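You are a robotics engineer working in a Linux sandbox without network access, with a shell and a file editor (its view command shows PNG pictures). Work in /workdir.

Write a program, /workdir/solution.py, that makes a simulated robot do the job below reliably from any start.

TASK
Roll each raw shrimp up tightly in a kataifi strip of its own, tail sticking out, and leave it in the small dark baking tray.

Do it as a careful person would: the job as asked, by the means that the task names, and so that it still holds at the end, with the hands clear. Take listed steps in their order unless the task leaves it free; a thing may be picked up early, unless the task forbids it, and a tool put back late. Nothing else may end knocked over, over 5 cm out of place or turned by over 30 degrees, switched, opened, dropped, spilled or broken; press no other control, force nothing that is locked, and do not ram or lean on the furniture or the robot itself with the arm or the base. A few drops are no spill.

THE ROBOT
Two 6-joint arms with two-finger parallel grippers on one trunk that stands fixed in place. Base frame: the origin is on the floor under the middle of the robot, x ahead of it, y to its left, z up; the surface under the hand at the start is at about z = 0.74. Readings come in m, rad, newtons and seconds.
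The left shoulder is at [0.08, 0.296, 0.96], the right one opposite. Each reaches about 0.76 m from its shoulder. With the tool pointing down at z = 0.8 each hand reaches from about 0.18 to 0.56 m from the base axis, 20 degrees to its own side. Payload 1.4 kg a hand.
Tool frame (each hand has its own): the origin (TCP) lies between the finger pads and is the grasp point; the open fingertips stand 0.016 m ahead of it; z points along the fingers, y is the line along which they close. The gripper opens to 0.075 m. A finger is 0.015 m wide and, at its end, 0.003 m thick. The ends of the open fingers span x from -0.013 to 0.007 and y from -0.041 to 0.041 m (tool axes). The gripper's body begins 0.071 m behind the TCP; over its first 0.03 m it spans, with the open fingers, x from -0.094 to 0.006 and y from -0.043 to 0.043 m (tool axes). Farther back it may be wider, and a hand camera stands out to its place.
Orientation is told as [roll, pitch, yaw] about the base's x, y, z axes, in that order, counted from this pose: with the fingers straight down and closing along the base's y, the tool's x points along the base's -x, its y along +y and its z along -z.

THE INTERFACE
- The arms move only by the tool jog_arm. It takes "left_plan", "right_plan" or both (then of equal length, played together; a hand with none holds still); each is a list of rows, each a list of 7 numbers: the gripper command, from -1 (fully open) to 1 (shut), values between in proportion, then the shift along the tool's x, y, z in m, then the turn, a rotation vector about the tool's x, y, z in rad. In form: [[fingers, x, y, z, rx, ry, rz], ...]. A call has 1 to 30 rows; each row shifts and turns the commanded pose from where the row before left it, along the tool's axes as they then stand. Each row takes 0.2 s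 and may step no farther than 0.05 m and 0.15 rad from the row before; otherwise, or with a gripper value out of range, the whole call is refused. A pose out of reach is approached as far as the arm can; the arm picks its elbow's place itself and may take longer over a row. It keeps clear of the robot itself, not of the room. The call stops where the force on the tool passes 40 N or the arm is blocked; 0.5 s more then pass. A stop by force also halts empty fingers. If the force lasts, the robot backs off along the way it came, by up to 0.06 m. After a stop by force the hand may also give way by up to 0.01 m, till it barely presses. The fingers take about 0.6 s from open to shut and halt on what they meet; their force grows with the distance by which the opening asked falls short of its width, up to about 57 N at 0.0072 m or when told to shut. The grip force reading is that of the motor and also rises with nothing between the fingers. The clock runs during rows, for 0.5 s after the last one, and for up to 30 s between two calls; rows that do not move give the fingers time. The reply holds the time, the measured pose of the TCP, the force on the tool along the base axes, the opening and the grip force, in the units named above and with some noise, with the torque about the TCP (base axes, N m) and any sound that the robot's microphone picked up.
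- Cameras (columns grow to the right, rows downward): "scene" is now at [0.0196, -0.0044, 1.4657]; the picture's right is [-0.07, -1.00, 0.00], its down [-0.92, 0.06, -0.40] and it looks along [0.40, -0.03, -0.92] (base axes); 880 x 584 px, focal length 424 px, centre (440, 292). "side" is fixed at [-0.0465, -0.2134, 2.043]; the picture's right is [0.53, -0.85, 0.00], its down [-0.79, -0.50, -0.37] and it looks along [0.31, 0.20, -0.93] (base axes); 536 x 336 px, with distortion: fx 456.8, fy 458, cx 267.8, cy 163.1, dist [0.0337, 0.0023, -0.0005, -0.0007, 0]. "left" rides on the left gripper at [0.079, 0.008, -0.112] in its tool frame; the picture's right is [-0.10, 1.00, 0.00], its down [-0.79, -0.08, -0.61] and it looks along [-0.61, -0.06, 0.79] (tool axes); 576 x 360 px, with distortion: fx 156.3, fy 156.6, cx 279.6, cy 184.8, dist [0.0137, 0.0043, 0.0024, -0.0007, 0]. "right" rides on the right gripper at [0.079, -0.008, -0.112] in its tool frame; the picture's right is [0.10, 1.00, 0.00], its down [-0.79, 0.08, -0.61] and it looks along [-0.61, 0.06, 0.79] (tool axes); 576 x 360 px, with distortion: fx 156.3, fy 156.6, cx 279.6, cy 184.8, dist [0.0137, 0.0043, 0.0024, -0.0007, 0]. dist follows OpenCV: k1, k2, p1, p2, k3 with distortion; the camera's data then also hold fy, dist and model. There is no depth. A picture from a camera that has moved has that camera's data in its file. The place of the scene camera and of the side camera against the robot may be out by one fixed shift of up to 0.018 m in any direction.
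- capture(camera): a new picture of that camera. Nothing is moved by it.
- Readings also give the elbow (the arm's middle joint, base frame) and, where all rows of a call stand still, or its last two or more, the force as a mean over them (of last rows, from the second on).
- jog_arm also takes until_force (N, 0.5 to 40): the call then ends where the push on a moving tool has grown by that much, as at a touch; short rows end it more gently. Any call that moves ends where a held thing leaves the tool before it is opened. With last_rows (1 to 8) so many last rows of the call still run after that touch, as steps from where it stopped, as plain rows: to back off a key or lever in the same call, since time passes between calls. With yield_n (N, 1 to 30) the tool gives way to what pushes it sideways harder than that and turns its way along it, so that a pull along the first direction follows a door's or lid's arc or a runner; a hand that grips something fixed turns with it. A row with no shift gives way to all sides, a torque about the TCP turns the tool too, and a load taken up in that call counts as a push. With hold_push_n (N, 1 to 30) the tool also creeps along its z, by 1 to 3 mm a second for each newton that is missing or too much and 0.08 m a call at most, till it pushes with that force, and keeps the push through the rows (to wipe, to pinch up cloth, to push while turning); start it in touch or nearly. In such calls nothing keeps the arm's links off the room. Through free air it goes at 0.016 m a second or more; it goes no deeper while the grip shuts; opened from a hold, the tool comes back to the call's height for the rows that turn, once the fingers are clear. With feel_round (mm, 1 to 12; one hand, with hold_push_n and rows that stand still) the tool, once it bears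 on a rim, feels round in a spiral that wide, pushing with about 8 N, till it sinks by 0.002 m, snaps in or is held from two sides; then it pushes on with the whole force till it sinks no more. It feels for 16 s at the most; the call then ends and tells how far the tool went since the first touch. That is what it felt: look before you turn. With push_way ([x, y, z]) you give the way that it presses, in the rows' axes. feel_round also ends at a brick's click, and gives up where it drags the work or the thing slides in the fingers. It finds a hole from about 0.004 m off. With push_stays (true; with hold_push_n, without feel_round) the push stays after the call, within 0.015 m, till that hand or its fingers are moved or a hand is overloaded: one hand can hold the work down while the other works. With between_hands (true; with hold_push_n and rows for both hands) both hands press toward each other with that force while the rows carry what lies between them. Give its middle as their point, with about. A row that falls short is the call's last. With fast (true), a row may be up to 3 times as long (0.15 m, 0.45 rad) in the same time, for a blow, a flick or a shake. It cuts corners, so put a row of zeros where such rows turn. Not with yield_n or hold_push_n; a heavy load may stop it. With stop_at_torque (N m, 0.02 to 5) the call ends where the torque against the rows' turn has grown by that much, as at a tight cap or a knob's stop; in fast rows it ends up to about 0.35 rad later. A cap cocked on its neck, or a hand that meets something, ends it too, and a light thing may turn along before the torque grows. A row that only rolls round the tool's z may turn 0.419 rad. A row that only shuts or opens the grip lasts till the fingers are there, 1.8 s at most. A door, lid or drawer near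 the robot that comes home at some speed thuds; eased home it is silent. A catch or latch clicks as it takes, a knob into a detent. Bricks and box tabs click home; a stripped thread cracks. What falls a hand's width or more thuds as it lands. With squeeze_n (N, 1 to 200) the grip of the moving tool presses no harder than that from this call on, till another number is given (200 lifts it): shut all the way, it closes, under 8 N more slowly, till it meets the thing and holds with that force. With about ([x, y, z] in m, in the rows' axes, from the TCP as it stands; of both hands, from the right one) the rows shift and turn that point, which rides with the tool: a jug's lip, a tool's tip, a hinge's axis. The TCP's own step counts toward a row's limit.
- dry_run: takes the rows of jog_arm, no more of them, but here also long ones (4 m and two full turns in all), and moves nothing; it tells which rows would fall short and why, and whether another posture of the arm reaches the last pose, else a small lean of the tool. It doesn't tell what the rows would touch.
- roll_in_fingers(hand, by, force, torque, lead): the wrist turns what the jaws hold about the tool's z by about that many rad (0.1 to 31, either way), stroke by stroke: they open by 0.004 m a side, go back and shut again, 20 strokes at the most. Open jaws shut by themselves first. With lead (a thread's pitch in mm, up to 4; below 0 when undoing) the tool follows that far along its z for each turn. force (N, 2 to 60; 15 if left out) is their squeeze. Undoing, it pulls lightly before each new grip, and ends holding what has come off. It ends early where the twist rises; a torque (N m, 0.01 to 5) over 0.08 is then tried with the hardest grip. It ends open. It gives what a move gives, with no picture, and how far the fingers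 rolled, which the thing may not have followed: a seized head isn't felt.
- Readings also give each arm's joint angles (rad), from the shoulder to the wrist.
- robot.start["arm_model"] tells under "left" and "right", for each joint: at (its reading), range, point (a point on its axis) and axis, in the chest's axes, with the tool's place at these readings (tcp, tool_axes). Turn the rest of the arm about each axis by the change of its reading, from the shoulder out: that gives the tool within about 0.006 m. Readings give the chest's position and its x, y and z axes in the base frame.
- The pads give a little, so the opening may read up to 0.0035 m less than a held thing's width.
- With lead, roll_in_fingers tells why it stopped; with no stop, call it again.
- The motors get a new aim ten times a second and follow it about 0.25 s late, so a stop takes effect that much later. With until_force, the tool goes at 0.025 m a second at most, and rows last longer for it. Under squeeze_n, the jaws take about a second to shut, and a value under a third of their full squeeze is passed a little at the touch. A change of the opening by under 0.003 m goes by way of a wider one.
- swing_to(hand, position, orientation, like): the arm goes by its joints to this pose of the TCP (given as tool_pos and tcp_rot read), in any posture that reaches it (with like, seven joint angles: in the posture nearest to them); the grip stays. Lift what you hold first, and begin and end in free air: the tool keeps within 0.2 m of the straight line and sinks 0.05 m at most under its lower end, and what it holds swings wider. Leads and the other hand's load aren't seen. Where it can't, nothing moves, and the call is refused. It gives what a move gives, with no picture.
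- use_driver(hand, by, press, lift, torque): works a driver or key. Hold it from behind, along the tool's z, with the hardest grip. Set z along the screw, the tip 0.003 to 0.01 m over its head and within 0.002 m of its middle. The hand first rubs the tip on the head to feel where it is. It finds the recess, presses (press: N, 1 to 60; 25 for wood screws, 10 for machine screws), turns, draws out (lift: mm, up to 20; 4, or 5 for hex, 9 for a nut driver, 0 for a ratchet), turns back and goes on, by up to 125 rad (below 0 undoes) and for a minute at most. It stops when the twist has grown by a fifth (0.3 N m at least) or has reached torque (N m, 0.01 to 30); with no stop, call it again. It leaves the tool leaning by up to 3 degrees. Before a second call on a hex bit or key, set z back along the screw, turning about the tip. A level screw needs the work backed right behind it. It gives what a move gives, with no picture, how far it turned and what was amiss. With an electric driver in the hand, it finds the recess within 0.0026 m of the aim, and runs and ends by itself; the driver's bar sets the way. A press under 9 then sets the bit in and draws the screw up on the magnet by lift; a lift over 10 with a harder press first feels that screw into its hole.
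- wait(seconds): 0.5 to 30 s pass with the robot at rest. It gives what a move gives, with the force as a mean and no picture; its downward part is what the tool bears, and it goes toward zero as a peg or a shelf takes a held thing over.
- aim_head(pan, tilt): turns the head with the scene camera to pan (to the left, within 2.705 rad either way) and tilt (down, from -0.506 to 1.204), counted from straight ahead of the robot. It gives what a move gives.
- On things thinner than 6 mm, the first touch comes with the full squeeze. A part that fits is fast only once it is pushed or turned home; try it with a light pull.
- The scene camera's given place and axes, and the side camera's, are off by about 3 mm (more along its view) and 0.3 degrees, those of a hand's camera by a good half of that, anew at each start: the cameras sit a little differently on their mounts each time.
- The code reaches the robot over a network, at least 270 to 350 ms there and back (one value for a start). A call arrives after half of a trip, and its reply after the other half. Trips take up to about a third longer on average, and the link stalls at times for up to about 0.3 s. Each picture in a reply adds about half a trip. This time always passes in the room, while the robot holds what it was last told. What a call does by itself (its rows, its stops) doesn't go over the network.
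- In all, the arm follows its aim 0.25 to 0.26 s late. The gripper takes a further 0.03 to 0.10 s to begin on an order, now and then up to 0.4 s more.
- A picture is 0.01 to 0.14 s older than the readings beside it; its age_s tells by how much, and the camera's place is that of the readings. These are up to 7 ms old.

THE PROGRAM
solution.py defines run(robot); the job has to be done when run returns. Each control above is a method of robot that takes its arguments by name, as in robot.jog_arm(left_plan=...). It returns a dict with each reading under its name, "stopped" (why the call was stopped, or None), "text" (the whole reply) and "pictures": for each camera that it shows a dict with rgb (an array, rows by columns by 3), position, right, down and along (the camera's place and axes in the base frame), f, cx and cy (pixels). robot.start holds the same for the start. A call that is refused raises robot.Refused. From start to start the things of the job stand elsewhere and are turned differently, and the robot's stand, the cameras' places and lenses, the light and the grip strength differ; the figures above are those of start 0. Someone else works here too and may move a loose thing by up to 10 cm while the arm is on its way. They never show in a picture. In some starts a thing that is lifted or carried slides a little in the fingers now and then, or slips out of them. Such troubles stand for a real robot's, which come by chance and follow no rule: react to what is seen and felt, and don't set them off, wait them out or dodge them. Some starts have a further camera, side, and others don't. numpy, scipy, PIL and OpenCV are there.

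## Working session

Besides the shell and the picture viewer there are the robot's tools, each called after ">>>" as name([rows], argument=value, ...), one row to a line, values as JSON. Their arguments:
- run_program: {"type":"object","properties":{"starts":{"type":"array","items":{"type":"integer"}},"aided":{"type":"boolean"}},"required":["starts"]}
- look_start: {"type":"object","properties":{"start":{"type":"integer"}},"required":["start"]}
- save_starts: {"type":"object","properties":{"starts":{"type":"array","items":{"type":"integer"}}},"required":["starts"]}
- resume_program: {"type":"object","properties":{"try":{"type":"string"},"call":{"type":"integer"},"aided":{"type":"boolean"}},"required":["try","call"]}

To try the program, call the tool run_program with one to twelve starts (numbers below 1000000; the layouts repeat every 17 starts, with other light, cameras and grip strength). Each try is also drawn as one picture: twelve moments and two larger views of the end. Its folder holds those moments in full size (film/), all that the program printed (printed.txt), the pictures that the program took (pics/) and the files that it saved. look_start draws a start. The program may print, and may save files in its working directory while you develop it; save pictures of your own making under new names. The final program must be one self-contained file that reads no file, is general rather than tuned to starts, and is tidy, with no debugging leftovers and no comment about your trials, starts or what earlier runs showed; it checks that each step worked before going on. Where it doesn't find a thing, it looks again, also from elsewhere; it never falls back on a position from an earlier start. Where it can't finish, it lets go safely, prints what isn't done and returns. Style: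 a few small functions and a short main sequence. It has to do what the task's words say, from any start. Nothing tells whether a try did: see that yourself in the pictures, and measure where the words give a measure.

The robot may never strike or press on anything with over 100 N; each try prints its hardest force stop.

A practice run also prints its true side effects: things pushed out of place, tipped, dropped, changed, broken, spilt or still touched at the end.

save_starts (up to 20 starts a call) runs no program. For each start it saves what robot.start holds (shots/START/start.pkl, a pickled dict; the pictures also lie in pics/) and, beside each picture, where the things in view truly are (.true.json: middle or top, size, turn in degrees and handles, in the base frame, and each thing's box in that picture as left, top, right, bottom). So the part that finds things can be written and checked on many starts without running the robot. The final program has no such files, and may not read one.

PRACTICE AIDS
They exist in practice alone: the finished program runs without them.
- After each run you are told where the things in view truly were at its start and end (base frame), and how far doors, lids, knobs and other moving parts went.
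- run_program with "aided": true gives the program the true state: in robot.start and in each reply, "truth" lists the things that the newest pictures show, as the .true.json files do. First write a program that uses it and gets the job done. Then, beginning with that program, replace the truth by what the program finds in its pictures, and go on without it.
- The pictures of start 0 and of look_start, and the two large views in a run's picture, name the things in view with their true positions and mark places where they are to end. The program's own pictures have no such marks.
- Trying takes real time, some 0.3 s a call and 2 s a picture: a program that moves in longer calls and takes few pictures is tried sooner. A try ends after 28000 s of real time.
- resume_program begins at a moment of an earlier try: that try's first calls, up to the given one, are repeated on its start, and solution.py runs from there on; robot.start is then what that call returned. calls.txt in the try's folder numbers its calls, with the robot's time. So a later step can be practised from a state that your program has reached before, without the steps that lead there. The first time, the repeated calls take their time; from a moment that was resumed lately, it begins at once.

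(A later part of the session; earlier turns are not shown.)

```bash
cd /workdir/dev; cat p0_head.py p1_arm.py
```

```text
"""Roll each shrimp up in its own kataifi strip and leave the rolls in the baking tray."""
from functools import partial
from itertools import product

import cv2
import numpy as np
from scipy import ndimage
from scipy.spatial.transform import Rotation

rad = np.radians
UP = np.array([0.0, 0.0, 1.0])
DOWN_POSE = np.diag([-1.0, 1.0, -1.0])
TIP = np.array([-0.003, 0.0, 0.016])       # middle of the fingertips in the tool frame
HAND_CORNERS = np.array([[0.082, 0, -0.112], [-0.094, 0, -0.08], [0, 0.04, -0.08], [0, -0.04, -0.08]])   # camera and body
PLATE_EDGE = np.array([0.19, 0.872])       # they keep ahead of this x or above this z
NEAREST_LANE = 0.308                       # least x at which a hand can work in the tray
OPEN = 0.075
WRIST_LAG = np.array([0, 0, 0, 0.45, 0.45, 0.45])          # in rows, behind the big joints
STICTION = rad([0.08, 0.2, 0.15, 0.5, 0.5, 0.5])
LEAST_ELBOW = rad(28)
ERROR_SPREAD = np.repeat([0.01, 0.06, 0.012, 0.001, 0.003], 3)   # big joints, wrist, base, camera place, camera turn

COUNTER_Z, BOARD_Z = 0.740, 0.762
BOARD_SIZE = np.array([0.26, 0.30])
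STRIP_LENGTH, STRIP_WIDTH, STRIP_THICK = 0.23, 0.038, 0.002
SHRIMP_LENGTH, SHRIMP_RADIUS = 0.095, 0.0105
GRIP_TO_HEAD, GRIP_TO_TAIL = 0.0265, 0.0685                # from the thickest part, which the strip goes round
SHRIMP_TINT = np.array([-0.07, -0.105])    # log red/green and log green/blue, against the counter's
SHADED_TINT = np.array([-0.055, -0.08])    # of a shrimp in the shade of a hand
STRIP_TINT = np.array([0.02, 0.235, 0.45])  # the same, and log brightness
TRAY_SIZE, TRAY_INSIDE = np.array([0.21, 0.17]), np.array([0.204, 0.164])
TRAY_FLOOR_Z, TRAY_RIM_Z, RIM_WIDTH = 0.744, 0.754, 0.005
FLAP = 0.068                               # length of strip before the shrimp
FOLD_RADIUS = 0.0135                       # of a shrimp in its first layer
ROLL_RADIUS = 0.0165                       # of a finished roll
HEAD_TURNS = ((0.0, 1.05), (0.2, 1.0), (-0.2, 1.1), (0.0, 0.9))
OTHER_VIEWS = ((0, 0, 0.02), (0.02, 0.015, 0.03), (-0.015, -0.02, 0.03), (-0.03, 0, 0))   # shifts of a hand that looks again
GRIP_HEIGHT = 0.006                        # of the fingertips over what a gripped shrimp lies on
CARRY_DEPTH = 0.008                        # of the fingertips past the middle of a carried roll
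TAILWARD = 0.005                           # it is held this far off its sleeve's middle, nearer to its balance
LEANS, ANY_LEANS, LOOK_TILT = rad([10, 15, 20, 25, 30, 5, 0]), rad(np.arange(-20, 36, 5)), rad(25)
FIRST_TILT, LAST_TILT = rad(-18), rad(42)  # between which the hand turns a roll that it holds
SETTING_TILTS = (42, 35, 28)               # degrees by which the hand tilts forward to set a roll at the wall
WALL_GAP = 0.003                           # left between a roll and the tray's wall
PINCH = 0.0012                             # opening that holds the strip without cutting into it
GENTLE = 4                                 # squeeze on food, N


class Stuck(Exception):
    """A step that cannot be done."""


# ---------------------------------------------------------------- geometry

def turn(vector):
    return Rotation.from_rotvec(vector).as_matrix()


def turn_of(matrix):
    return Rotation.from_matrix(matrix).as_rotvec()


def unit(vector):
    return vector / np.linalg.norm(vector, axis=-1, keepdims=True)


def heading(angle):
    return np.array([np.cos(angle), np.sin(angle), 0.0])


def wrapped(angle, period=2 * np.pi):
    return (angle + period / 2) % period - period / 2


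def squared_up(matrix):
    u, _, vt = np.linalg.svd(matrix)
    return u @ vt


def pose(point, yaw, tilt=0.0, lean=0.0):
    """Fingertip place and attitude: tilt leans the hand along its closing line, lean toward its camera."""
    return np.array([*point, yaw, tilt, lean], float)


def raised(place, by):
    return place + np.r_[UP * by, 0, 0, 0]


def attitude(place):
    return Rotation.from_euler("ZXY", [place[3], -place[4], -place[5]]).as_matrix() @ DOWN_POSE


class Frame:
    """A level frame: a point, and a heading along which its first axis runs."""

    def __init__(self, point, yaw):
        self.point, self.yaw = np.array(point, float), float(yaw)
        self.axes = turn(UP * yaw)

    def at(self, along=0.0, across=0.0, up=0.0):
        return self.point + self.axes @ [along, across, up]

    def local(self, points):
        return (points - self.point) @ self.axes


class View:
    """A picture with the place and the lens of its camera."""

    def __init__(self, picture):
        self.rgb = np.asarray(picture["rgb"], np.float32)
        self.position = np.array(picture["position"], float)
        self.axes = squared_up(np.array([picture["right"], picture["down"], picture["along"]], float).T)
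        self.lens = np.array([[picture["f"], 0, picture["cx"]], [0, picture.get("fy", picture["f"]), picture["cy"]],
                              [0, 0, 1]], float)
        self.distortion = np.array(picture.get("dist", np.zeros(5)), float)
        self.white = np.zeros(3)

    def pixels(self, points):
        x, y, z = np.moveaxis((points - self.position) @ self.axes, -1, 0)
        x, y = (np.clip(v / np.maximum(z, 1e-4), -3, 3) for v in (x, y))
        k1, k2, p1, p2, k3 = self.distortion
        r2 = x * x + y * y
        gain = 1 + r2 * (k1 + r2 * (k2 + r2 * k3))
        x, y = x * gain + 2 * p1 * x * y + p2 * (r2 + 2 * x * x), y * gain + p1 * (r2 + 2 * y * y) + 2 * p2 * x * y
        return np.stack([x, y], -1) * self.lens.diagonal()[:2] + self.lens[:2, 2]

    def rays(self, pixels):
        """Directions through these pixels, in the camera's own axes."""
        flat = cv2.undistortPoints(np.float64(pixels).reshape(-1, 1, 2), self.lens, self.distortion)[:, 0]
        return np.c_[flat, np.ones(len(flat))]

    def colours(self, points):
        """Colours seen at a grid of points; black outside the picture."""
        return cv2.remap(self.rgb, self.pixels(points).astype(np.float32), None, cv2.INTER_LINEAR)

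    def tints(self, points):
        return tint_of(self.colours(points)) - self.white


def tint_of(rgb):
    """Red against green, green against blue, and brightness, as logarithms."""
    return np.log(rgb + 4) @ np.float32([[1, 0, 0], [-1, 1, 1], [0, -1, 0]])


def grid(frame, along, across, cell):
    """Points of a level grid in this frame, between the given bounds."""
    a, b = np.meshgrid(np.arange(*along, cell), np.arange(*across, cell), indexing="ij")
    return frame.point + a[..., None] * frame.axes[:, 0] + b[..., None] * frame.axes[:, 1]


def board_corners(board, margin=0.0):
    return np.array([board.at(*(BOARD_SIZE / 2 + margin) * signs) for signs in ((-1, -1), (1, -1), (1, 1), (-1, 1))])


def board_edges(view, board, reach):
    """Where the wood ends within so many pixels of the board's sides: their numbers, and rays in the camera's axes."""
    wood = view.colours(grid(board, (-0.1, 0.1), (-0.12, 0.12), 0.005)).reshape(-1, 3)
    ratio = np.exp(0.45 * np.percentile(tint_of(wood[wood[:, 0] >= min(40, wood[:, 0].max())])[:, 0], 60))
    picture = cv2.GaussianBlur(view.rgb, (0, 0), 0.7)
    picture = picture[..., 0] - ratio * picture[..., 1]
    corners, steps, sides, pixels = board_corners(board), np.arange(-reach - 5, reach + 5.1, 0.5), [], [np.zeros((0, 2))]
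    for side, (start, end) in enumerate(zip(corners, np.roll(corners, -1, 0))):
        if np.cross(end - start, view.position - start)[2] < -0.001:
            continue                       # seen from outside, the board's flank blurs its edge
        line = view.pixels(start + np.linspace(0.04, 0.96, 60)[:, None] * (end - start))
        outward = unit(np.gradient(line, axis=0) + 1e-9) @ [[0, 1], [-1, 0]]
        spots = line[:, None] + steps[:, None] * outward[:, None]
        red = ndimage.map_coordinates(picture, spots[..., ::-1].transpose(2, 0, 1), order=1, cval=np.nan)
        spans = np.lib.stride_tricks.sliding_window_view(red, 21, axis=1)
        inner, outer = spans[..., 2:8].mean(2), spans[..., 13:].mean(2)
        beyond = np.fmax.accumulate(outer[:, ::-1], axis=1)[:, ::-1]
        drop = np.nan_to_num(inner - np.clip(outer + beyond, 0, None) + (spans[..., 9] - spans[..., 11]) / 2)
        for row, best in enumerate(drop.argmax(1)):
            high, low = inner[row, best], outer[row, best]
            if drop[row, best] > 8 and high > 8 and low < 0.25 * high and beyond[row, best] < 0.5 * high:
                past = np.clip((spans[row, best, 5:16] - low) / (high - low), 0, 1).sum() - 5.5
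                sides.append(side)
                pixels.append(spots[row, best + 10][None] + 0.5 * past * outward[row])
    return np.array(sides, int), unit(view.rays(np.vstack(pixels))) if sides else np.zeros((0, 3))


def edge_misses(position, axes, sides, rays, board):
    """The angles by which these rays of a camera pass their sides of the board."""
    corners = board_corners(board) - position
    return np.sum(rays @ axes.T * unit(np.cross(np.roll(corners, -1, 0), corners))[sides], axis=1)


def robust_fit(misses, values, spread, scales):
    """The values that make most misses small; spread tells how far from zero each is expected."""
    for scale in scales:
        now = misses(values)
        slopes = np.array([misses(values + 1e-6 * e) - now for e in np.eye(len(values))]).T / 1e-6
        weights = 1 / (1 + (now / scale) ** 2) ** 2 / 0.025 ** 2
        values = values - np.linalg.solve(slopes.T @ (slopes * weights[:, None]) + np.diag(spread ** -2.0),
                                          slopes.T @ (weights * now) + values / spread ** 2)
    return values


# ---------------------------------------------------------------- the arms

class Arm:
    """One arm, steered by where its fingertips truly are."""

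    def __init__(self, robot, name):
        self.robot, self.name = robot, name
        self.side = 1 if name == "left" else -1
        model, chest = robot.start["arm_model"][name], np.array(robot.start["chest position"])
        self.used = np.linalg.norm(model["axis"], axis=1) > 0.5
        self.zero, self.limits, self.axes = (np.array(model[k])[self.used] for k in ("at", "range", "axis"))
        self.pivots = np.array(model["point"])[self.used] + chest
        self.tool = np.array(model["tcp"]) + chest, squared_up(np.array(model["tool_axes"]).T)
        self.lever = self.forward(np.array([0, 0.4, 1.5, 1.24, 1.57, 0]))[2][:3, 3:]
        self.error = np.zeros(15)          # true minus read, in the order of ERROR_SPREAD
        self.sightings = []                # joint angles, with the board's outline as seen from there
        self.sag = np.zeros(6)             # commanded minus reached joint angles
        self.opening = OPEN
        self.white = np.zeros(3)
        self.read(robot.start)
        self.restart()
        view, (point, axes) = View(robot.start["pictures"][name]), self.aim
        self.mount = axes.T @ (view.position - point), axes.T @ view.axes

    def read(self, reply):
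        self.reply, self.width = reply, reply[self.name + "_width"]
        axes = Rotation.from_euler("xyz", reply[self.name + "_tcp_rot"]).as_matrix() @ DOWN_POSE
        self.joints = self.inverse(reply[self.name + "_tool_pos"], axes,
                                   np.array(reply[self.name + "_joint angles"])[self.used], 0)[0]

    def restart(self):
        """Go on from the measured pose, which a stop makes the commanded one."""
        self.aim = self.forward(self.joints)[:2]
        self.goal, self.going = self.joints, np.zeros(6)
        self.place = self.true_place(self.joints)

    def forward(self, joints):
        """TCP, tool axes and Jacobian at these joint angles."""
        axes, shift, hinges, pivots = np.eye(3), np.zeros(3), [], []
        for axis, pivot, step in zip(self.axes, self.pivots, turn(unit(self.axes) * (joints - self.zero)[:, None])):
            hinges.append(axes @ axis)
            pivots.append(axes @ pivot + shift)
            axes = axes @ step
            shift = pivots[-1] - axes @ pivot
        point = axes @ self.tool[0] + shift
        return point, axes @ self.tool[1], np.c_[np.cross(hinges, point - pivots), hinges].T

    def inverse(self, point, axes, joints, margin):
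        """Joint angles for a TCP pose, this far inside their limits, and by how much they miss it."""
        weight = np.repeat([1.0, 0.2], 3)
        for _ in range(30):
            here, turned, jacobian = self.forward(joints)
            miss = weight * np.r_[point - here, turn_of(axes @ turned.T)]
            if np.linalg.norm(miss) < 1e-5:
                break
            jacobian = jacobian * weight[:, None]
            step = np.linalg.solve(jacobian.T @ jacobian + 1e-5 * np.eye(6), jacobian.T @ miss)
            joints = joints + step * min(1.0, 0.3 / np.abs(step).max())
            if margin:
                joints = np.clip(joints, self.limits[:, 0] + margin, self.limits[:, 1] - margin)
                joints[2] = max(joints[2], LEAST_ELBOW)
        return joints, np.linalg.norm(miss)

    def solve(self, place, seed=None):
        """Joint readings that bring the fingertips to this pose, and by how much they miss it."""
        if seed is None:
            swing = -self.side * np.arctan2(*(place[:3] - self.pivots[0])[1::-1])
            seed = np.array([swing, 0.6, 1.5, 0.9, 1.5, wrapped(self.side * place[3] + swing)])
        axes, offset = attitude(place), self.error[:6]
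        joints, miss = self.inverse(place[:3] - axes @ TIP - self.base_shift(self.error), axes, seed + offset, 0.1)
        return joints - offset, miss

    def reaches(self, *places):
        """Whether the arm gets to all these poses and keeps its hand off the robot's own plate."""
        for place in places:
            joints, miss = self.solve(place)
            point, axes, _ = self.forward(joints)
            if miss > 5e-4 or np.any(np.all((point + HAND_CORNERS @ axes.T)[:, ::2] < PLATE_EDGE, axis=1)):
                return False
        return True

    def least_lean(self, *places, leans=LEANS):
        """The least lean with which all these poses are reached, or None."""
        return next((lean for lean in leans if self.reaches(*(np.r_[place[:5], lean] for place in places))), None)

    def base_shift(self, error):
        """Wrist errors turn the hand but hardly shift the fingertips while they point down; this makes up for it."""
        return error[6:9] - self.lever @ error[3:6]

    def true_tool(self, joints, error):
        point, axes, _ = self.forward(joints + error[:6])
        return point + self.base_shift(error), axes

    def true_camera(self, joints, error):
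        point, axes = self.true_tool(joints, error)
        return point + axes @ (self.mount[0] + error[9:12]), axes @ turn(error[12:]) @ self.mount[1]

    def true_place(self, joints):
        point, axes = self.true_tool(joints, self.error)
        yaw, tilt, lean = Rotation.from_matrix(axes @ DOWN_POSE).as_euler("ZXY")
        expected = self.side * (joints[5] - joints[0])
        return pose(point + axes @ TIP, expected + wrapped(yaw - expected), -tilt, -lean)

    def rows(self, goals, widths):
        """Rows that lead each joint by its lag and friction, so that the fingertips keep to the path."""
        goals = np.vstack([goals[:1], goals, goals[-1:], goals[-1:]])
        speeds = (goals[2:] - goals[:-2]) / 2
        goals = (goals[2:] + 4 * goals[1:-1] + goals[:-2]) / 6
        rows = []
        for goal, speed, width in zip(goals, speeds, widths + widths[-1:]):
            self.going = np.clip(self.going + speed / STICTION, -1, 1)
            point, axes, _ = self.forward(goal + WRIST_LAG * speed + STICTION * self.going + self.sag)
            shift, swing = self.aim[1].T @ (point - self.aim[0]), turn_of(self.aim[1].T @ axes)
            parts = int(max(np.linalg.norm(shift) / 0.049, np.linalg.norm(swing) / 0.148)) + 1
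            for part in range(parts):
                piece = turn(swing * part / parts).T @ shift / parts
                rows.append([float(1 - 2 * width / OPEN), *map(float, piece), *map(float, swing / parts)])
            self.aim = point, axes
        return rows

    def play(self, rows, **options):
        self.read(self.robot.jog_arm(**{self.name + "_plan": rows}, **options))
        if self.reply["stopped"] or "short" in self.reply["text"]:
            note("STOP", self.name, (self.reply["stopped"] or "")[:90], [l[60:190] for l in self.reply["text"].split("\n") if "short" in l]) #DBG
            self.restart()
            return False
        return True

    def follow(self, goals, widths, free, thin=False):
        """Play these joint goals and openings, one for each row. True if nothing stopped the arm.

        A thin thing shifts in the fingers without being lost, so a stop for that reason does not end the move."""
        self.opening, place, first = widths[-1], self.place, 0
        while first < len(goals) - 1:
            count, before = 28, (self.aim, self.going)
            while len(rows := self.rows(goals[first:first + count + 1], widths[first:first + count + 1])) > 30:
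                count, (self.aim, self.going) = count - 1, before
            if not self.play(rows):
                if not (thin and "left the tool" in (self.reply["stopped"] or "")):
                    return False
                count = 1 + np.abs(goals[first:first + count] - self.joints).sum(1).argmin()
            first += count
        self.goal, self.place = goals[-1], place
        if free:
            self.sag += 0.25 * np.clip(self.goal - self.joints, -0.02, 0.02)
        return True

    def move(self, *places, opening=None, step=0.02, swing=0.07, free=False, thin=False):
        """Move along straight legs through these poses; an opening of 0 keeps the grip shut."""
        goals, widths = [self.goal], [self.opening]
        openings, steps = (np.broadcast_to(v, len(places)) for v in (self.opening if opening is None else opening, step))
        for place, width, step in zip(places, openings, steps):
            leg, before = place - self.place, widths[-1]
            leg[3] = wrapped(leg[3])
            count = int(np.ceil(max(np.linalg.norm(leg[:3]) / step, np.linalg.norm(leg[3:]) / swing, 1e-9)))
            for share in np.arange(1, count + 1) / count:
                goals.append(self.solve(self.place + share * leg, goals[-1])[0])
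                widths.append(before + share * (width - before) if before else width)
            self.place = place
        return self.follow(np.array(goals), widths, free, thin)

    def travel(self, place, opening=None, step=0.04):
        """Go to a pose through free air, by the joints."""
        goal = self.solve(place)[0]
        count = int(max(np.abs(goal - self.goal).max() / 0.11, np.linalg.norm((place - self.place)[:3]) / step)) + 2
        self.place = place
        return self.follow(np.linspace(self.goal, goal, count + 1),
                           [self.opening if opening is None else opening] * (count + 1), True)

    def feel(self, place):
        """Lower the fingers in small steps onto the surface expected at this pose. Returns the surface's height."""
        place = raised(place, self.corner(place) + 0.009)
        self.move(place, free=True)
        idle = self.reply[self.name + "_wrist_force"][2]
        for depth in np.arange(0.002, 0.03, 0.002):
            if not self.move(raised(place, -depth)) or self.reply[self.name + "_wrist_force"][2] > idle + 7:
                break
        return self.true_place(self.joints)[2] - self.corner(place)

    def corner(self, place):
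        """How far the lowest corner of a finger lies under the middle of the fingertips."""
        return self.opening / 2 * abs(np.sin(place[4])) + 0.0075 * abs(np.sin(place[5]))

    def grip(self, opening, force=200):
        """Set the opening; 0 shuts with this force. Returns the width reached."""
        self.opening = opening
        self.play([[1 - 2 * opening / OPEN] + [0.0] * 6] * 2, squeeze_n=force)
        return self.width

    def holds(self):
        return self.opening == 0 and self.width > 0.015

    def look(self):
        """A new view from the hand's camera, put at the place where that camera truly is."""
        before = 0
        for _ in range(4):                 # a picture is older than its readings, so it counts once the next one is alike
            view = View(self.robot.capture(camera=self.name)["pictures"][self.name])
            shades = np.log(cv2.resize(view.rgb[..., 1], None, fx=1 / 6, fy=1 / 6, interpolation=cv2.INTER_AREA) + 20)
            if np.std(shades - before) < 0.04:
                break
            before = shades
        axes = view.axes @ self.mount[1].T
        self.joints = self.inverse(view.position - axes @ self.mount[0], axes, self.joints, 0)[0]
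        view.position, view.axes = self.true_camera(self.joints, self.error)
        view.white = self.white
        return view

    def seek(self, find, *hints):
        """What find makes of the hand's view, or None. The hand rises and shifts for further looks if need be."""
        home, found = self.place, find(self.look(), *hints)
        for shift in OTHER_VIEWS:
            if not found and self.reaches(place := home + np.r_[shift, 0, 0, 0]):
                self.move(place, free=True)
                found = find(self.look(), *hints)
        return found

    def learn_from(self, view, board):
        """Refit the arm's errors to all its views of the board. Returns how many edge points of this view fit."""
        self.sightings.append((self.joints, view))
        for reach in (35, 15, 8, 4) if len(self.sightings) < 4 else (10, 4):
            edges = []
            for joints, seen in self.sightings:
                seen.position, seen.axes = self.true_camera(joints, self.error)
                edges.append((joints, board_edges(seen, board, reach)))

            def misses(error):
                return np.concatenate([edge_misses(*self.true_camera(j, error), *found, board) for j, found in edges])

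            self.error = robust_fit(misses, self.error, ERROR_SPREAD, np.geomspace(reach / 150, reach / 600, 4))
        self.place = self.true_place(self.goal)
        view.position, view.axes = self.true_camera(self.joints, self.error)
        return np.sum(np.abs(edge_misses(view.position, view.axes, *edges[-1][1], board)) < 0.012)
```

```bash
cd /workdir/dev; cat p3_roll.py | head -420
```

```text
# ---------------------------------------------------------------- getting ready

class Lane(Frame):
    """A line on the board or in the tray along which a roll runs."""

    def hand(self, arm, along=0.0, up=0.0, tilt=0.0, depth=0.0, across=0.0, lean=LEANS[0]):
        """Pose of a hand that closes along the lane, tilted forward, with its fingertips depth past the point."""
        sense = 1 if np.sin(self.yaw + arm.side * np.pi / 4) > 0 else -1
        point = self.at(along - depth * np.sin(tilt), across, up - depth * np.cos(tilt))
        return pose(point, wrapped(self.yaw - sense * np.pi / 2), sense * tilt, lean)

    def back_finger(self, arm, along, up, tilt, opening, lean=LEANS[0]):
        """The same, told by the tip of the finger that trails."""
        return self.hand(arm, along + opening / 2 * np.cos(tilt), up - opening / 2 * np.sin(tilt), tilt, lean=lean)


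class Bench:
    """Both arms, the head camera, and the board as it was last seen."""

    def __init__(self, robot):
        self.robot, self.board = robot, None
        self.left, self.right = Arm(robot, "left"), Arm(robot, "right")

    def park(self, *arms):
        """Lift these hands and put them aside, out of the head camera's view of the work."""
        for arm in arms:
            beside = arm.side * self.board.point[1] + 0.34 if self.board else 0
            aside = pose([0.31, arm.side * max(0.30, beside), 0.98], 0)
            if arm.place[2] < BOARD_Z + 0.05:
                arm.move(raised(arm.place, 0.04), free=True)
            if not np.allclose(arm.place, aside, atol=0.02):
                arm.travel(aside)

    def other(self, arm):
        return self.right if arm is self.left else self.left

    def survey(self, find, trouble):
        """What find makes of a picture of the whole counter; the head turns for further looks if need be."""
        self.park(self.right, self.left)
        for pan, tilt in HEAD_TURNS:
            self.robot.aim_head(pan=pan, tilt=tilt)
            view = View(self.robot.capture(camera="scene")["pictures"]["scene"])
            board = find_board(view)
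            self.board = board or self.board
            if found := board and find(view, board):
                return found
        raise Stuck(trouble)


def need(found, trouble):
    if found is None:
        raise Stuck(trouble)
    return found


def calibrate(arm, board, strips):
    """Learn the arm's errors from close views of the board's outline and a touch on it. False if too little fits."""
    arm.error[:], arm.sightings, fitting = 0, [], 0
    for up, tilt, least in ((0.11, 0, 0), (0.05, 20, 15), (0.05, -35, 0), (0.04, 0, 0)):
        for lean in rad(np.arange(least, 40, 5)):
            point = board.at(0, arm.side * (0.135 - 0.076 * np.cos(lean) - 0.128 * np.sin(lean)))
            point[0] = max(board.point[0] - 0.115, np.clip(board.point[0], 0.30, 0.36)) - 0.1 * np.sin(rad(min(tilt, 0)))
            place = Lane(point, board.yaw).hand(arm, 0, up, rad(tilt), lean=lean)
            if arm.reaches(place):
                arm.travel(place, 0.02)
                fitting += arm.learn_from(arm.look(), board)
                break
    arm.white = strip_white(arm.sightings[0][1], strips)
    spot = Lane(board.at(np.clip(0.37 - board.point[0], -0.09, 0.04)), board.yaw).hand(arm)
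    spot[5] = need(arm.least_lean(spot), "the board is out of reach")
    arm.move(raised(spot, 0.04), free=True)
    too_high = arm.feel(spot) - BOARD_Z
    arm.error[8] -= too_high
    arm.place[2] -= too_high
    note('cal', arm.name, fitting, np.degrees(arm.error[:6]).round(1), (arm.error[6:9] * 1000).round(1), 'high %.1f' % (1000 * too_high), arm.white.round(2)) #DBG
    return fitting > 200 and abs(too_high) < 0.012


def get_ready(bench):
    """Find the strips and calibrate both arms on the board. Returns a lane on each strip, the right one first."""
    def both_strips(view, board):
        return strips if len(strips := find_strips(view, board)) == 2 else None

    strips = bench.survey(both_strips, "the two strips are not to be seen")
    for _ in range(3):
        board, good = bench.board, True
        for arm in (bench.left, bench.right):
            good &= calibrate(arm, board, strips)
            bench.park(arm)
        strips = bench.survey(both_strips, "the two strips are not to be seen")
        if good and np.abs(board_corners(board) - board_corners(bench.board)).max() < 0.006:
            break
    else:
        raise Stuck("the hands' cameras do not agree with the board")
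    lanes = [Lane(strip.at(-STRIP_LENGTH / 2), strip.yaw) for strip in strips]
    if not all(plan_fold(bench, lane, 0.005) for lane in lanes):
        lanes = [Lane(strip.at(STRIP_LENGTH / 2), strip.yaw + np.pi) for strip in strips]
    return sorted(lanes, key=lambda lane: lane.point[1])


# ---------------------------------------------------------------- laying a shrimp on its strip

def on_board(point):
    return point[2] > BOARD_Z - 0.005


def grasp_pose(arm, shrimp, leans):
    """The most upright pose across this shrimp that the arm reaches, or None."""
    choices = [(flip, tilt, lean) for flip in (0, np.pi) for tilt in rad(np.arange(-40, 41, 10)) for lean in leans]
    for flip, tilt, lean in sorted(choices, key=lambda choice: 1.5 * abs(choice[1]) + abs(choice[2] - LEANS[0])):
        place = pose(shrimp.point, wrapped(shrimp.yaw + flip), tilt, lean)
        if arm.reaches(place, raised(place, 0.07)):
            return place


def pick_shrimp(arm, shrimp, leans, swing, opening):
    """Look closely at the shrimp and lift it. Returns the hand's lean and the shrimp's heading against it, or None."""
    for _ in range(4):
        if (place := grasp_pose(arm, shrimp, leans)) is None:
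            return None
        arm.travel(raised(place, 0.06), OPEN)
        expected, shrimp = shrimp, find_shrimp(arm.look(), shrimp, swing)
        if shrimp is None:
            return None
        if np.linalg.norm(expected.local(shrimp.point)[:2]) < 0.015 and np.cos(shrimp.yaw - expected.yaw) > 0.9:
            break
    if (place := grasp_pose(arm, shrimp, leans)) is None:
        return None
    arm.move(raised(place, 0.035), opening=opening, free=True)
    if on_board(place):
        place[2] = BOARD_Z + STRIP_THICK / 2
        arm.move(raised(place, arm.corner(place) + 0.015), free=True)
    else:
        place[2] = arm.feel(place)
    note('pick', arm.name, np.degrees(place[3:]).round(), 'floor %.1f' % (1000 * (place[2] - shrimp.point[2])), end=' ') #DBG
    if place[2] < shrimp.point[2] + 0.013:
        arm.move(raised(place, max(GRIP_HEIGHT, arm.corner(place) + 0.002)), step=0.005)
        arm.grip(0, GENTLE)
        note('z%.1f w%.1f' % (1000 * (arm.true_place(arm.joints)[2] - place[2]), 1000 * arm.width), end=' ') #DBG
    arm.move(raised(place, 0.07), step=0.015)
    note('w%.1f' % (1000 * arm.width)) #DBG
    return (place[5], shrimp.yaw - place[3]) if arm.holds() else None


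def put_shrimp(arm, place):
    """Let the held shrimp go just over the surface under this pose. False if it was lost on the way."""
    place = raised(place, GRIP_HEIGHT + 0.0035)
    arm.travel(raised(place, 0.045))
    if not arm.holds():
        return False
    arm.move(raised(place, 0.012), free=True)
    arm.move(place, step=0.004)
    tell_put(arm, place) #DBG
    let_go(arm, raised(place, 0.025), raised(place, 0.05), opening=OPEN)
    tell_put(arm, place, '\n') #DBG
    return True


def let_go(arm, *places, opening):
    """Open a little, draw the fingers off what they held, then open wide on the way to the last pose."""
    narrow = arm.width + 0.008
    arm.grip(narrow)
    arm.move(*places, opening=[narrow, opening], step=[0.008, 0.02], swing=0.14, free=True)


def spare_spot(arm, layer, board, lean):
    """A pose on bare wood in which one arm can leave a shrimp for the other, or for another grip."""
    for across in (0.0, 0.115):
        for along in np.arange(-0.06, 0.07, 0.02):
            place = pose(board.at(along, across), board.yaw, 0, lean)
            if place[0] > 0.33 and arm.reaches(place) and layer.least_lean(place):
                return place
    raise Stuck("no spot on the board is within reach")


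def overhang_of(board, lane):
    return -board.local(lane.point)[0] - BOARD_SIZE[0] / 2


def well_laid(lane, shrimp):
    along, across, _ = lane.local(shrimp.point)
    return abs(along - V('flap', FLAP)) < 0.005 and abs(across) < 0.007 and abs(np.cos(shrimp.yaw - lane.yaw)) < 0.14


def lay_shrimp(bench, lane, shrimp=None):
    """Lay a shrimp across the strip, a flap's length from its end. Returns the lane and the shrimp as they then lie."""
    def across_strip(arm, lean):
        place = lane.hand(arm, V('flap', FLAP), STRIP_THICK, lean=lean)
        return place if arm.reaches(place, raised(place, 0.06)) else None

    missed = []
    for attempt in range(12):
        layer, least = need(next(((arm, lean) for lean in LEANS[:5] for arm in (bench.left, bench.right)
                                  if across_strip(arm, lean) is not None), None), "the strip is out of reach")
        swing = 45 if shrimp else 180
        if shrimp is None:
            shrimps = bench.survey(find_bare_shrimps, "no shrimp is to be seen")
            shrimp = max(shrimps, key=lambda one: one[0] + 0.15 * on_board(one[1].point)
                         - 0.06 * sum(np.linalg.norm(one[1].point - spot) < 0.03 for spot in missed))[1]
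        arm, leans = (layer, LEANS[LEANS >= least]) if on_board(shrimp.point) else (bench.left, ANY_LEANS)
        bench.park(bench.other(arm))
        missed.append(shrimp.point)
        grip, shrimp = pick_shrimp(arm, shrimp, leans, swing, (0.038, 0.032)[attempt % 2]), None
        if grip is None:
            continue
        (lean, twist), place = grip, across_strip(arm, grip[0])
        if not (on_strip := place is not None):
            place = spare_spot(arm, layer, bench.board, lean)
        if not put_shrimp(arm, place):
            continue
        view = arm.look()
        shrimp = find_shrimp(view, Frame(place[:3], place[3] + twist), 45)
        if on_strip:
            lane = find_end(view, lane) or lane
            tell(arm, lane, 'laid %s' % (shrimp and (lane.local(shrimp.point)[:2] * 1000).round())) #DBG
            if shrimp and well_laid(lane, shrimp):
                return lane, shrimp
    raise Stuck("the shrimp will not lie across its strip")


# ---------------------------------------------------------------- folding the flap over it

def scoop_end(arm, lane, overhang, tilt, lean):
    """Pinch the end that overhangs the board from below. Returns how far along the strip it is held."""
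    edge, opening = overhang - 0.005, 0.02 / np.sin(-tilt)
    finger = partial(lane.back_finger, arm, tilt=tilt, lean=lean)
    arm.move(finger(-0.007, 0.01, opening=opening), opening=opening, free=True)
    arm.move(*[finger(along, up, opening=opening) for along, up in ((-0.007, -0.008), (edge, -0.008), (edge, 0.005))], step=0.004)
    widths = np.linspace(opening, PINCH, 8)
    arm.move(*[finger(edge, 0.005 + 0.1 * (opening - width), opening=width) for width in widths], opening=widths)
    return edge


def pinch_end(arm, lane, press, tilt, lean):
    """Pinch up the end that lies flat on the board. Returns how far along the strip it is held."""
    opening = 0.022
    finger = partial(lane.back_finger, arm, tilt=tilt, lean=lean)
    arm.move(finger(-0.008, 0.02, opening=opening), opening=opening, free=True)
    floor = arm.feel(finger(-0.008, 0.0, opening=opening)) - lane.point[2] - press
    note('pinch floor %.1f' % (1000 * floor)) #DBG
    widths = np.linspace(opening, PINCH, 7)
    arm.move(*[finger(0.014 - width, floor + 0.0075 * np.sin(lean), opening=width) for width in widths], opening=widths)
    return 0.011


def flap_path(arm, lane, held, tilts, along, lean, slant=0.0):
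    """Poses that carry the pinched end up over the shrimp, which lies this far along the strip, and at this slant.

    They end before the strip would be creased outward at the fingertips."""
    radius, path = SHRIMP_RADIUS + STRIP_THICK / 2, []
    angles = np.linspace(rad(25), np.clip(rad(100) + tilts[1], rad(115), rad(135)), 11)
    for angle, tilt in zip(angles, np.r_[tilts[0], np.linspace(*tilts, 10)]):
        free = along - held - radius * angle - 0.002
        ahead = along - radius * np.sin(angle) - free * np.cos(angle)
        path.append(lane.hand(arm, ahead, radius * (1 - np.cos(angle)) + free * np.sin(angle) + 0.003,
                              tilt, 0, slant * (ahead - held), lean))
    return path


def wipe_flap(arm, roll, tilt, lean):
    """Stroke the flap down the shrimp's front with the trailing finger."""
    path = ((0.014, 0.032, 0.02), (0.017, 0.021, 0.03), (0.0175, 0.011, 0.03), (0.024, 0.018, 0.03), (0.024, 0.04, 0.03))
    tilts = min(tilt, rad(25)), *[min(tilt, rad(10))] * 4
    arm.move(*[roll.back_finger(arm, along, up, tilt, opening, lean) for (along, up, opening), tilt in zip(path, tilts)],
             opening=[opening for *_, opening in path], step=0.005, swing=0.1)


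def plan_fold(bench, lane, margin=0.0):
    """The arm, first and last tilt, and lean with which the strip's end can be taken and folded over, or None."""
    arms = (bench.right, bench.left) if bench.board.local(lane.point)[1] < 0 else (bench.left, bench.right)
    for first in rad([-40, -35, -30] if overhang_of(bench.board, lane) > 0.008 else [-5]):
        for lean, arm in product(np.sort(LEANS)[1:], arms):
            if arm.reaches(lane.hand(arm, 0.005 - margin, 0, first, lean=lean), lane.hand(arm, 0.01, 0.05, first, lean=lean)):
                for last in rad(np.arange(V('foldtilt', 40), -11, -10)):
                    if arm.reaches(*flap_path(arm, lane, 0.01, (first, last), FLAP, lean)[::-3]):
                        return arm, (first, last), lean


def fold_flap(bench, lane, shrimp):
    """Fold the strip's end over the shrimp. Returns a lane that starts under the shrimp, or None if that has moved."""
    arm, (tilt, last), lean = need(plan_fold(bench, lane) or plan_fold(bench, lane, -0.01), "the strip's end is out of reach")
    bench.park(bench.other(arm))
    along, slant = lane.local(shrimp.point)[0], wrapped(shrimp.yaw - lane.yaw - np.pi / 2, np.pi)
    for attempt in range(5):
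        arm.travel(lane.hand(arm, 0.01, 0.05, tilt, lean=lean), OPEN)
        lane = need(arm.seek(find_end, lane), "the strip's end is not to be seen")
        seen = arm.seek(find_shrimp, shrimp, 30)
        note('again', seen and (shrimp.local(seen.point)[:2] * 1000).round(), seen and np.degrees(wrapped(seen.yaw - shrimp.yaw)).round()) #DBG
        if seen is None or np.linalg.norm(shrimp.local(seen.point)[:2]) > 0.02 or np.cos(seen.yaw - shrimp.yaw) < 0.97:
            return None
        overhang = overhang_of(bench.board, lane)
        held = scoop_end(arm, lane, overhang, tilt, lean) if tilt < rad(-10) else pinch_end(arm, lane, 0.0007 * attempt, tilt, lean)
        tell(arm, lane, 'held %s %d %d over%.0f W%.1f' % (arm.name, np.degrees(tilt), np.degrees(lean), 1000 * overhang, 1000 * arm.width)) #DBG
        if arm.width < PINCH + 0.0003:
            arm.move(raised(arm.place, 0.03), opening=0.02)
            continue
        arm.move(*flap_path(arm, lane, held, (tilt, last), along, lean, slant), step=0.008, swing=0.1, thin=True)
        tell(arm, lane, 'wrapped %d W%.1f' % (np.degrees(last), 1000 * arm.width)) #DBG
        arm.grip(0.012)
        roll = Lane(lane.at(along), lane.yaw + slant)
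        wipe_flap(arm, roll, last, lean)
        arm.move(roll.hand(arm, 0, 0.06, lean=lean), opening=OPEN, swing=0.12, free=True)
        tell(arm, lane, 'folded') #DBG
        side_view(arm, roll, 'fold') #DBG
        seen = arm.seek(find_roll, roll, FOLD_RADIUS)
        if seen and roll.local(seen.point)[0] > -0.025:
            return seen
    raise Stuck("the strip's end cannot be folded over the shrimp")


# ---------------------------------------------------------------- carrying and winding

def pinch_sleeve(hand, arm, tilt):
    """Push the slack out of the fold from behind, then close on the shrimp in it. Returns the roll's radius, or None."""
    def finger(along, up, opening):
        return hand(along + opening / 2 * np.cos(tilt), up - opening / 2 * np.sin(tilt), tilt)

    low = max(FOLD_RADIUS - V('depth', CARRY_DEPTH) + FOLD_RADIUS * np.sin(tilt), 0.003)
    arm.move(finger(-0.024, 0.045, 0.056), opening=0.056, free=True)
    arm.move(finger(-0.024, low + 0.006, 0.056), finger(-0.022, low, 0.056), finger(-0.011, low, 0.048), finger(-0.011, low, 0.033),
             opening=[0.056, 0.056, 0.048, 0.033], step=[0.008, 0.003, 0.003, 0.003])
    return arm.width / 2 + 0.001 if arm.grip(0, GENTLE) > 0.02 else None


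def carry_legs(arm, roll, goal, along, aside, tilts, lean):
    """Poses that lift a roll till its loose end hangs, that begin to lay this end out, and that bring the roll down."""
    start, end = partial(roll.hand, arm, lean=lean), partial(goal.hand, arm, lean=lean)
    loose = STRIP_LENGTH - FLAP
    return ([start(-0.035, 0, tilts[0]), start(-0.035, 0.06, tilts[0]), start(0.02, 0.05, tilts[0]), start(0.03, loose + 0.025, tilts[0])],
            [end(along + loose + 0.03, loose + 0.04, tilts[1], across=aside)],
            [end(along + 0.055, 0.045, tilts[2], across=aside / 4), end(along + 0.014, 0.025, tilts[2]), end(along, 0.013, tilts[2])])


def plan_carry(arm, roll, goal, along, last_tilts):
    """The tilts for the three legs and the lean with which the arm can carry this roll, or None."""
    for lean in LEANS:
        tilts = [next((tilt for tilt in rad(choices) if arm.reaches(*carry_legs(arm, roll, goal, along, 0, [tilt] * 3, lean)[leg])), None)
                 for leg, choices in enumerate((V("pinch", [-15, -10, -5]), [0, -20, 20, -35], last_tilts))]
        if None not in tilts:
            return tilts, lean


def carry_roll(arm, roll, goal, along, tail_side, last_tilts):
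    """Take the folded shrimp by its sleeve and set it down so far along the goal lane, with its loose end laid out."""
    goal, aside = Lane(goal.at(across=tail_side * TAILWARD), goal.yaw), tail_side * V('aside', 0.01)
    tilts, lean = need(plan_carry(arm, roll, goal, along, last_tilts), "the roll cannot be carried within reach")
    behind = carry_legs(arm, roll, goal, along, aside, tilts, lean)[0][0]
    arm.travel(raised(behind, 0.06), 0.004)
    roll.point[2] = arm.feel(behind)
    note('carry', arm.name, np.degrees([*tilts, lean]).round(), 'floor %.1f' % (1000 * (roll.point[2] - BOARD_Z))) #DBG
    arm.move(raised(behind, 0.045))
    for _ in range(4):
        arm.move(roll.hand(arm, 0, 0.06, tilts[0], lean=lean), opening=OPEN, free=True)
        roll = need(arm.seek(find_roll, roll, FOLD_RADIUS), "the folded shrimp is not to be seen")
        roll.point = roll.at(across=tail_side * TAILWARD)
        lifting, hanging, laying = carry_legs(arm, roll, goal, along, aside, tilts, lean)
        radius = pinch_sleeve(partial(roll.hand, arm, lean=lean), arm, tilts[0])
        tell(arm, roll, 'pinched') #DBG
        if radius and arm.move(*lifting[2:]) and arm.holds():
            break
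        arm.grip(0.04)
    else:
        raise Stuck("the folded shrimp cannot be lifted")
    arm.travel(*hanging)
    arm.move(*laying[:2], free=True, step=[0.014, 0.01])
    tell(arm, goal, 'over') #DBG
    if not arm.holds():
        raise Stuck("the folded shrimp slipped out of the fingers")
    hand = partial(goal.hand, arm, tilt=tilts[2], lean=lean)
    up = radius + V('drop', 0.009)
    arm.move(hand(along + 0.004, up + 0.004, depth=CARRY_DEPTH), hand(along, up, depth=CARRY_DEPTH), step=0.004)
    tell(arm, goal, 'down') #DBG
    let_go(arm, hand(along, up, depth=-0.018), hand(along, radius, depth=-0.035), opening=0.06)
    tell(arm, goal, 'left') #DBG
    side_view(arm, Lane(goal.at(along), goal.yaw), 'left') #DBG


def hand_over(bench, roll, wall, tail_side):
    """Turn the roll with the left hand so that it lies across the board, where the right one can take it to the wall."""
    left, right, board = bench.left, bench.right, bench.board
    yaw, tilts = wrapped(roll.yaw + np.pi / 2), [-10, 5, 20]
    goals = [Lane(board.at(max(-0.06, 0.33 - board.point[0])) - back * heading(yaw), yaw) for back in (0.02, 0.05, 0.08, -0.01, -0.04)]

    def strain(goal):
        plans = plan_carry(left, roll, goal, 0.0, tilts), plan_carry(right, goal, wall, FOLD_RADIUS, SETTING_TILTS)
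        return np.inf if None in plans else sum(max(lean, LEANS[0]) for _, lean in plans) - plans[1][0][2]

    goal = min(goals, key=strain)
    bench.park(right)
    carry_roll(left, roll, goal, 0.0, tail_side, tilts)
    bench.park(left)
    return goal


def choose_wall(bench, yaw, tail_side, end):
    """A lane from the side wall of the tray that suits the right hand's hold on a roll with this heading, near one end."""
    tray = bench.survey(find_tray, "the tray is not to be seen")
    yaw = tray.yaw + np.pi / 2 * np.sign(np.sin(yaw - Lane(tray.point, yaw).hand(bench.right)[3]))
    tail_out = tail_side * end * np.sin(tray.yaw - yaw) > 0
    room = TRAY_INSIDE[0] / 2 - 0.012 - (GRIP_TO_TAIL if tail_out else GRIP_TO_HEAD + 0.009)
    wall = Lane(tray.at(max(end * room, NEAREST_LANE - tray.point[0])) - heading(yaw) * TRAY_INSIDE[1] / 2, yaw)
    return wall, wall.local(tray.point)[1]


def measure_wall(arm, wall, middle):
    """The lane from the wall as it is seen and felt from close by, or None if the tray is not there."""
    lean = need(arm.least_lean(wall.hand(arm, 0.04), wall.hand(arm, 0.04, 0.06)), "the tray is out of reach")
    arm.travel(wall.hand(arm, FOLD_RADIUS, FOLD_RADIUS, LOOK_TILT, -0.06, lean=lean), 0.06)
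    if (wall := arm.seek(find_wall, wall, middle)) is None:
        return None
    spot = wall.hand(arm, 0.04, lean=lean)
    arm.move(raised(spot, 0.04), opening=0.004, swing=0.12, free=True)
    wall.point[2] = arm.feel(spot)
    note('tray floor %.1f' % (1000 * (wall.point[2] - TRAY_FLOOR_Z))) #DBG
    arm.move(raised(spot, 0.03), wall.hand(arm, FOLD_RADIUS, FOLD_RADIUS, LOOK_TILT, -0.035, lean=lean), opening=0.06, free=True)
    wall = find_wall(arm.look(), wall, middle) or wall
    arm.move(raised(arm.place, 0.03))
    return wall
```

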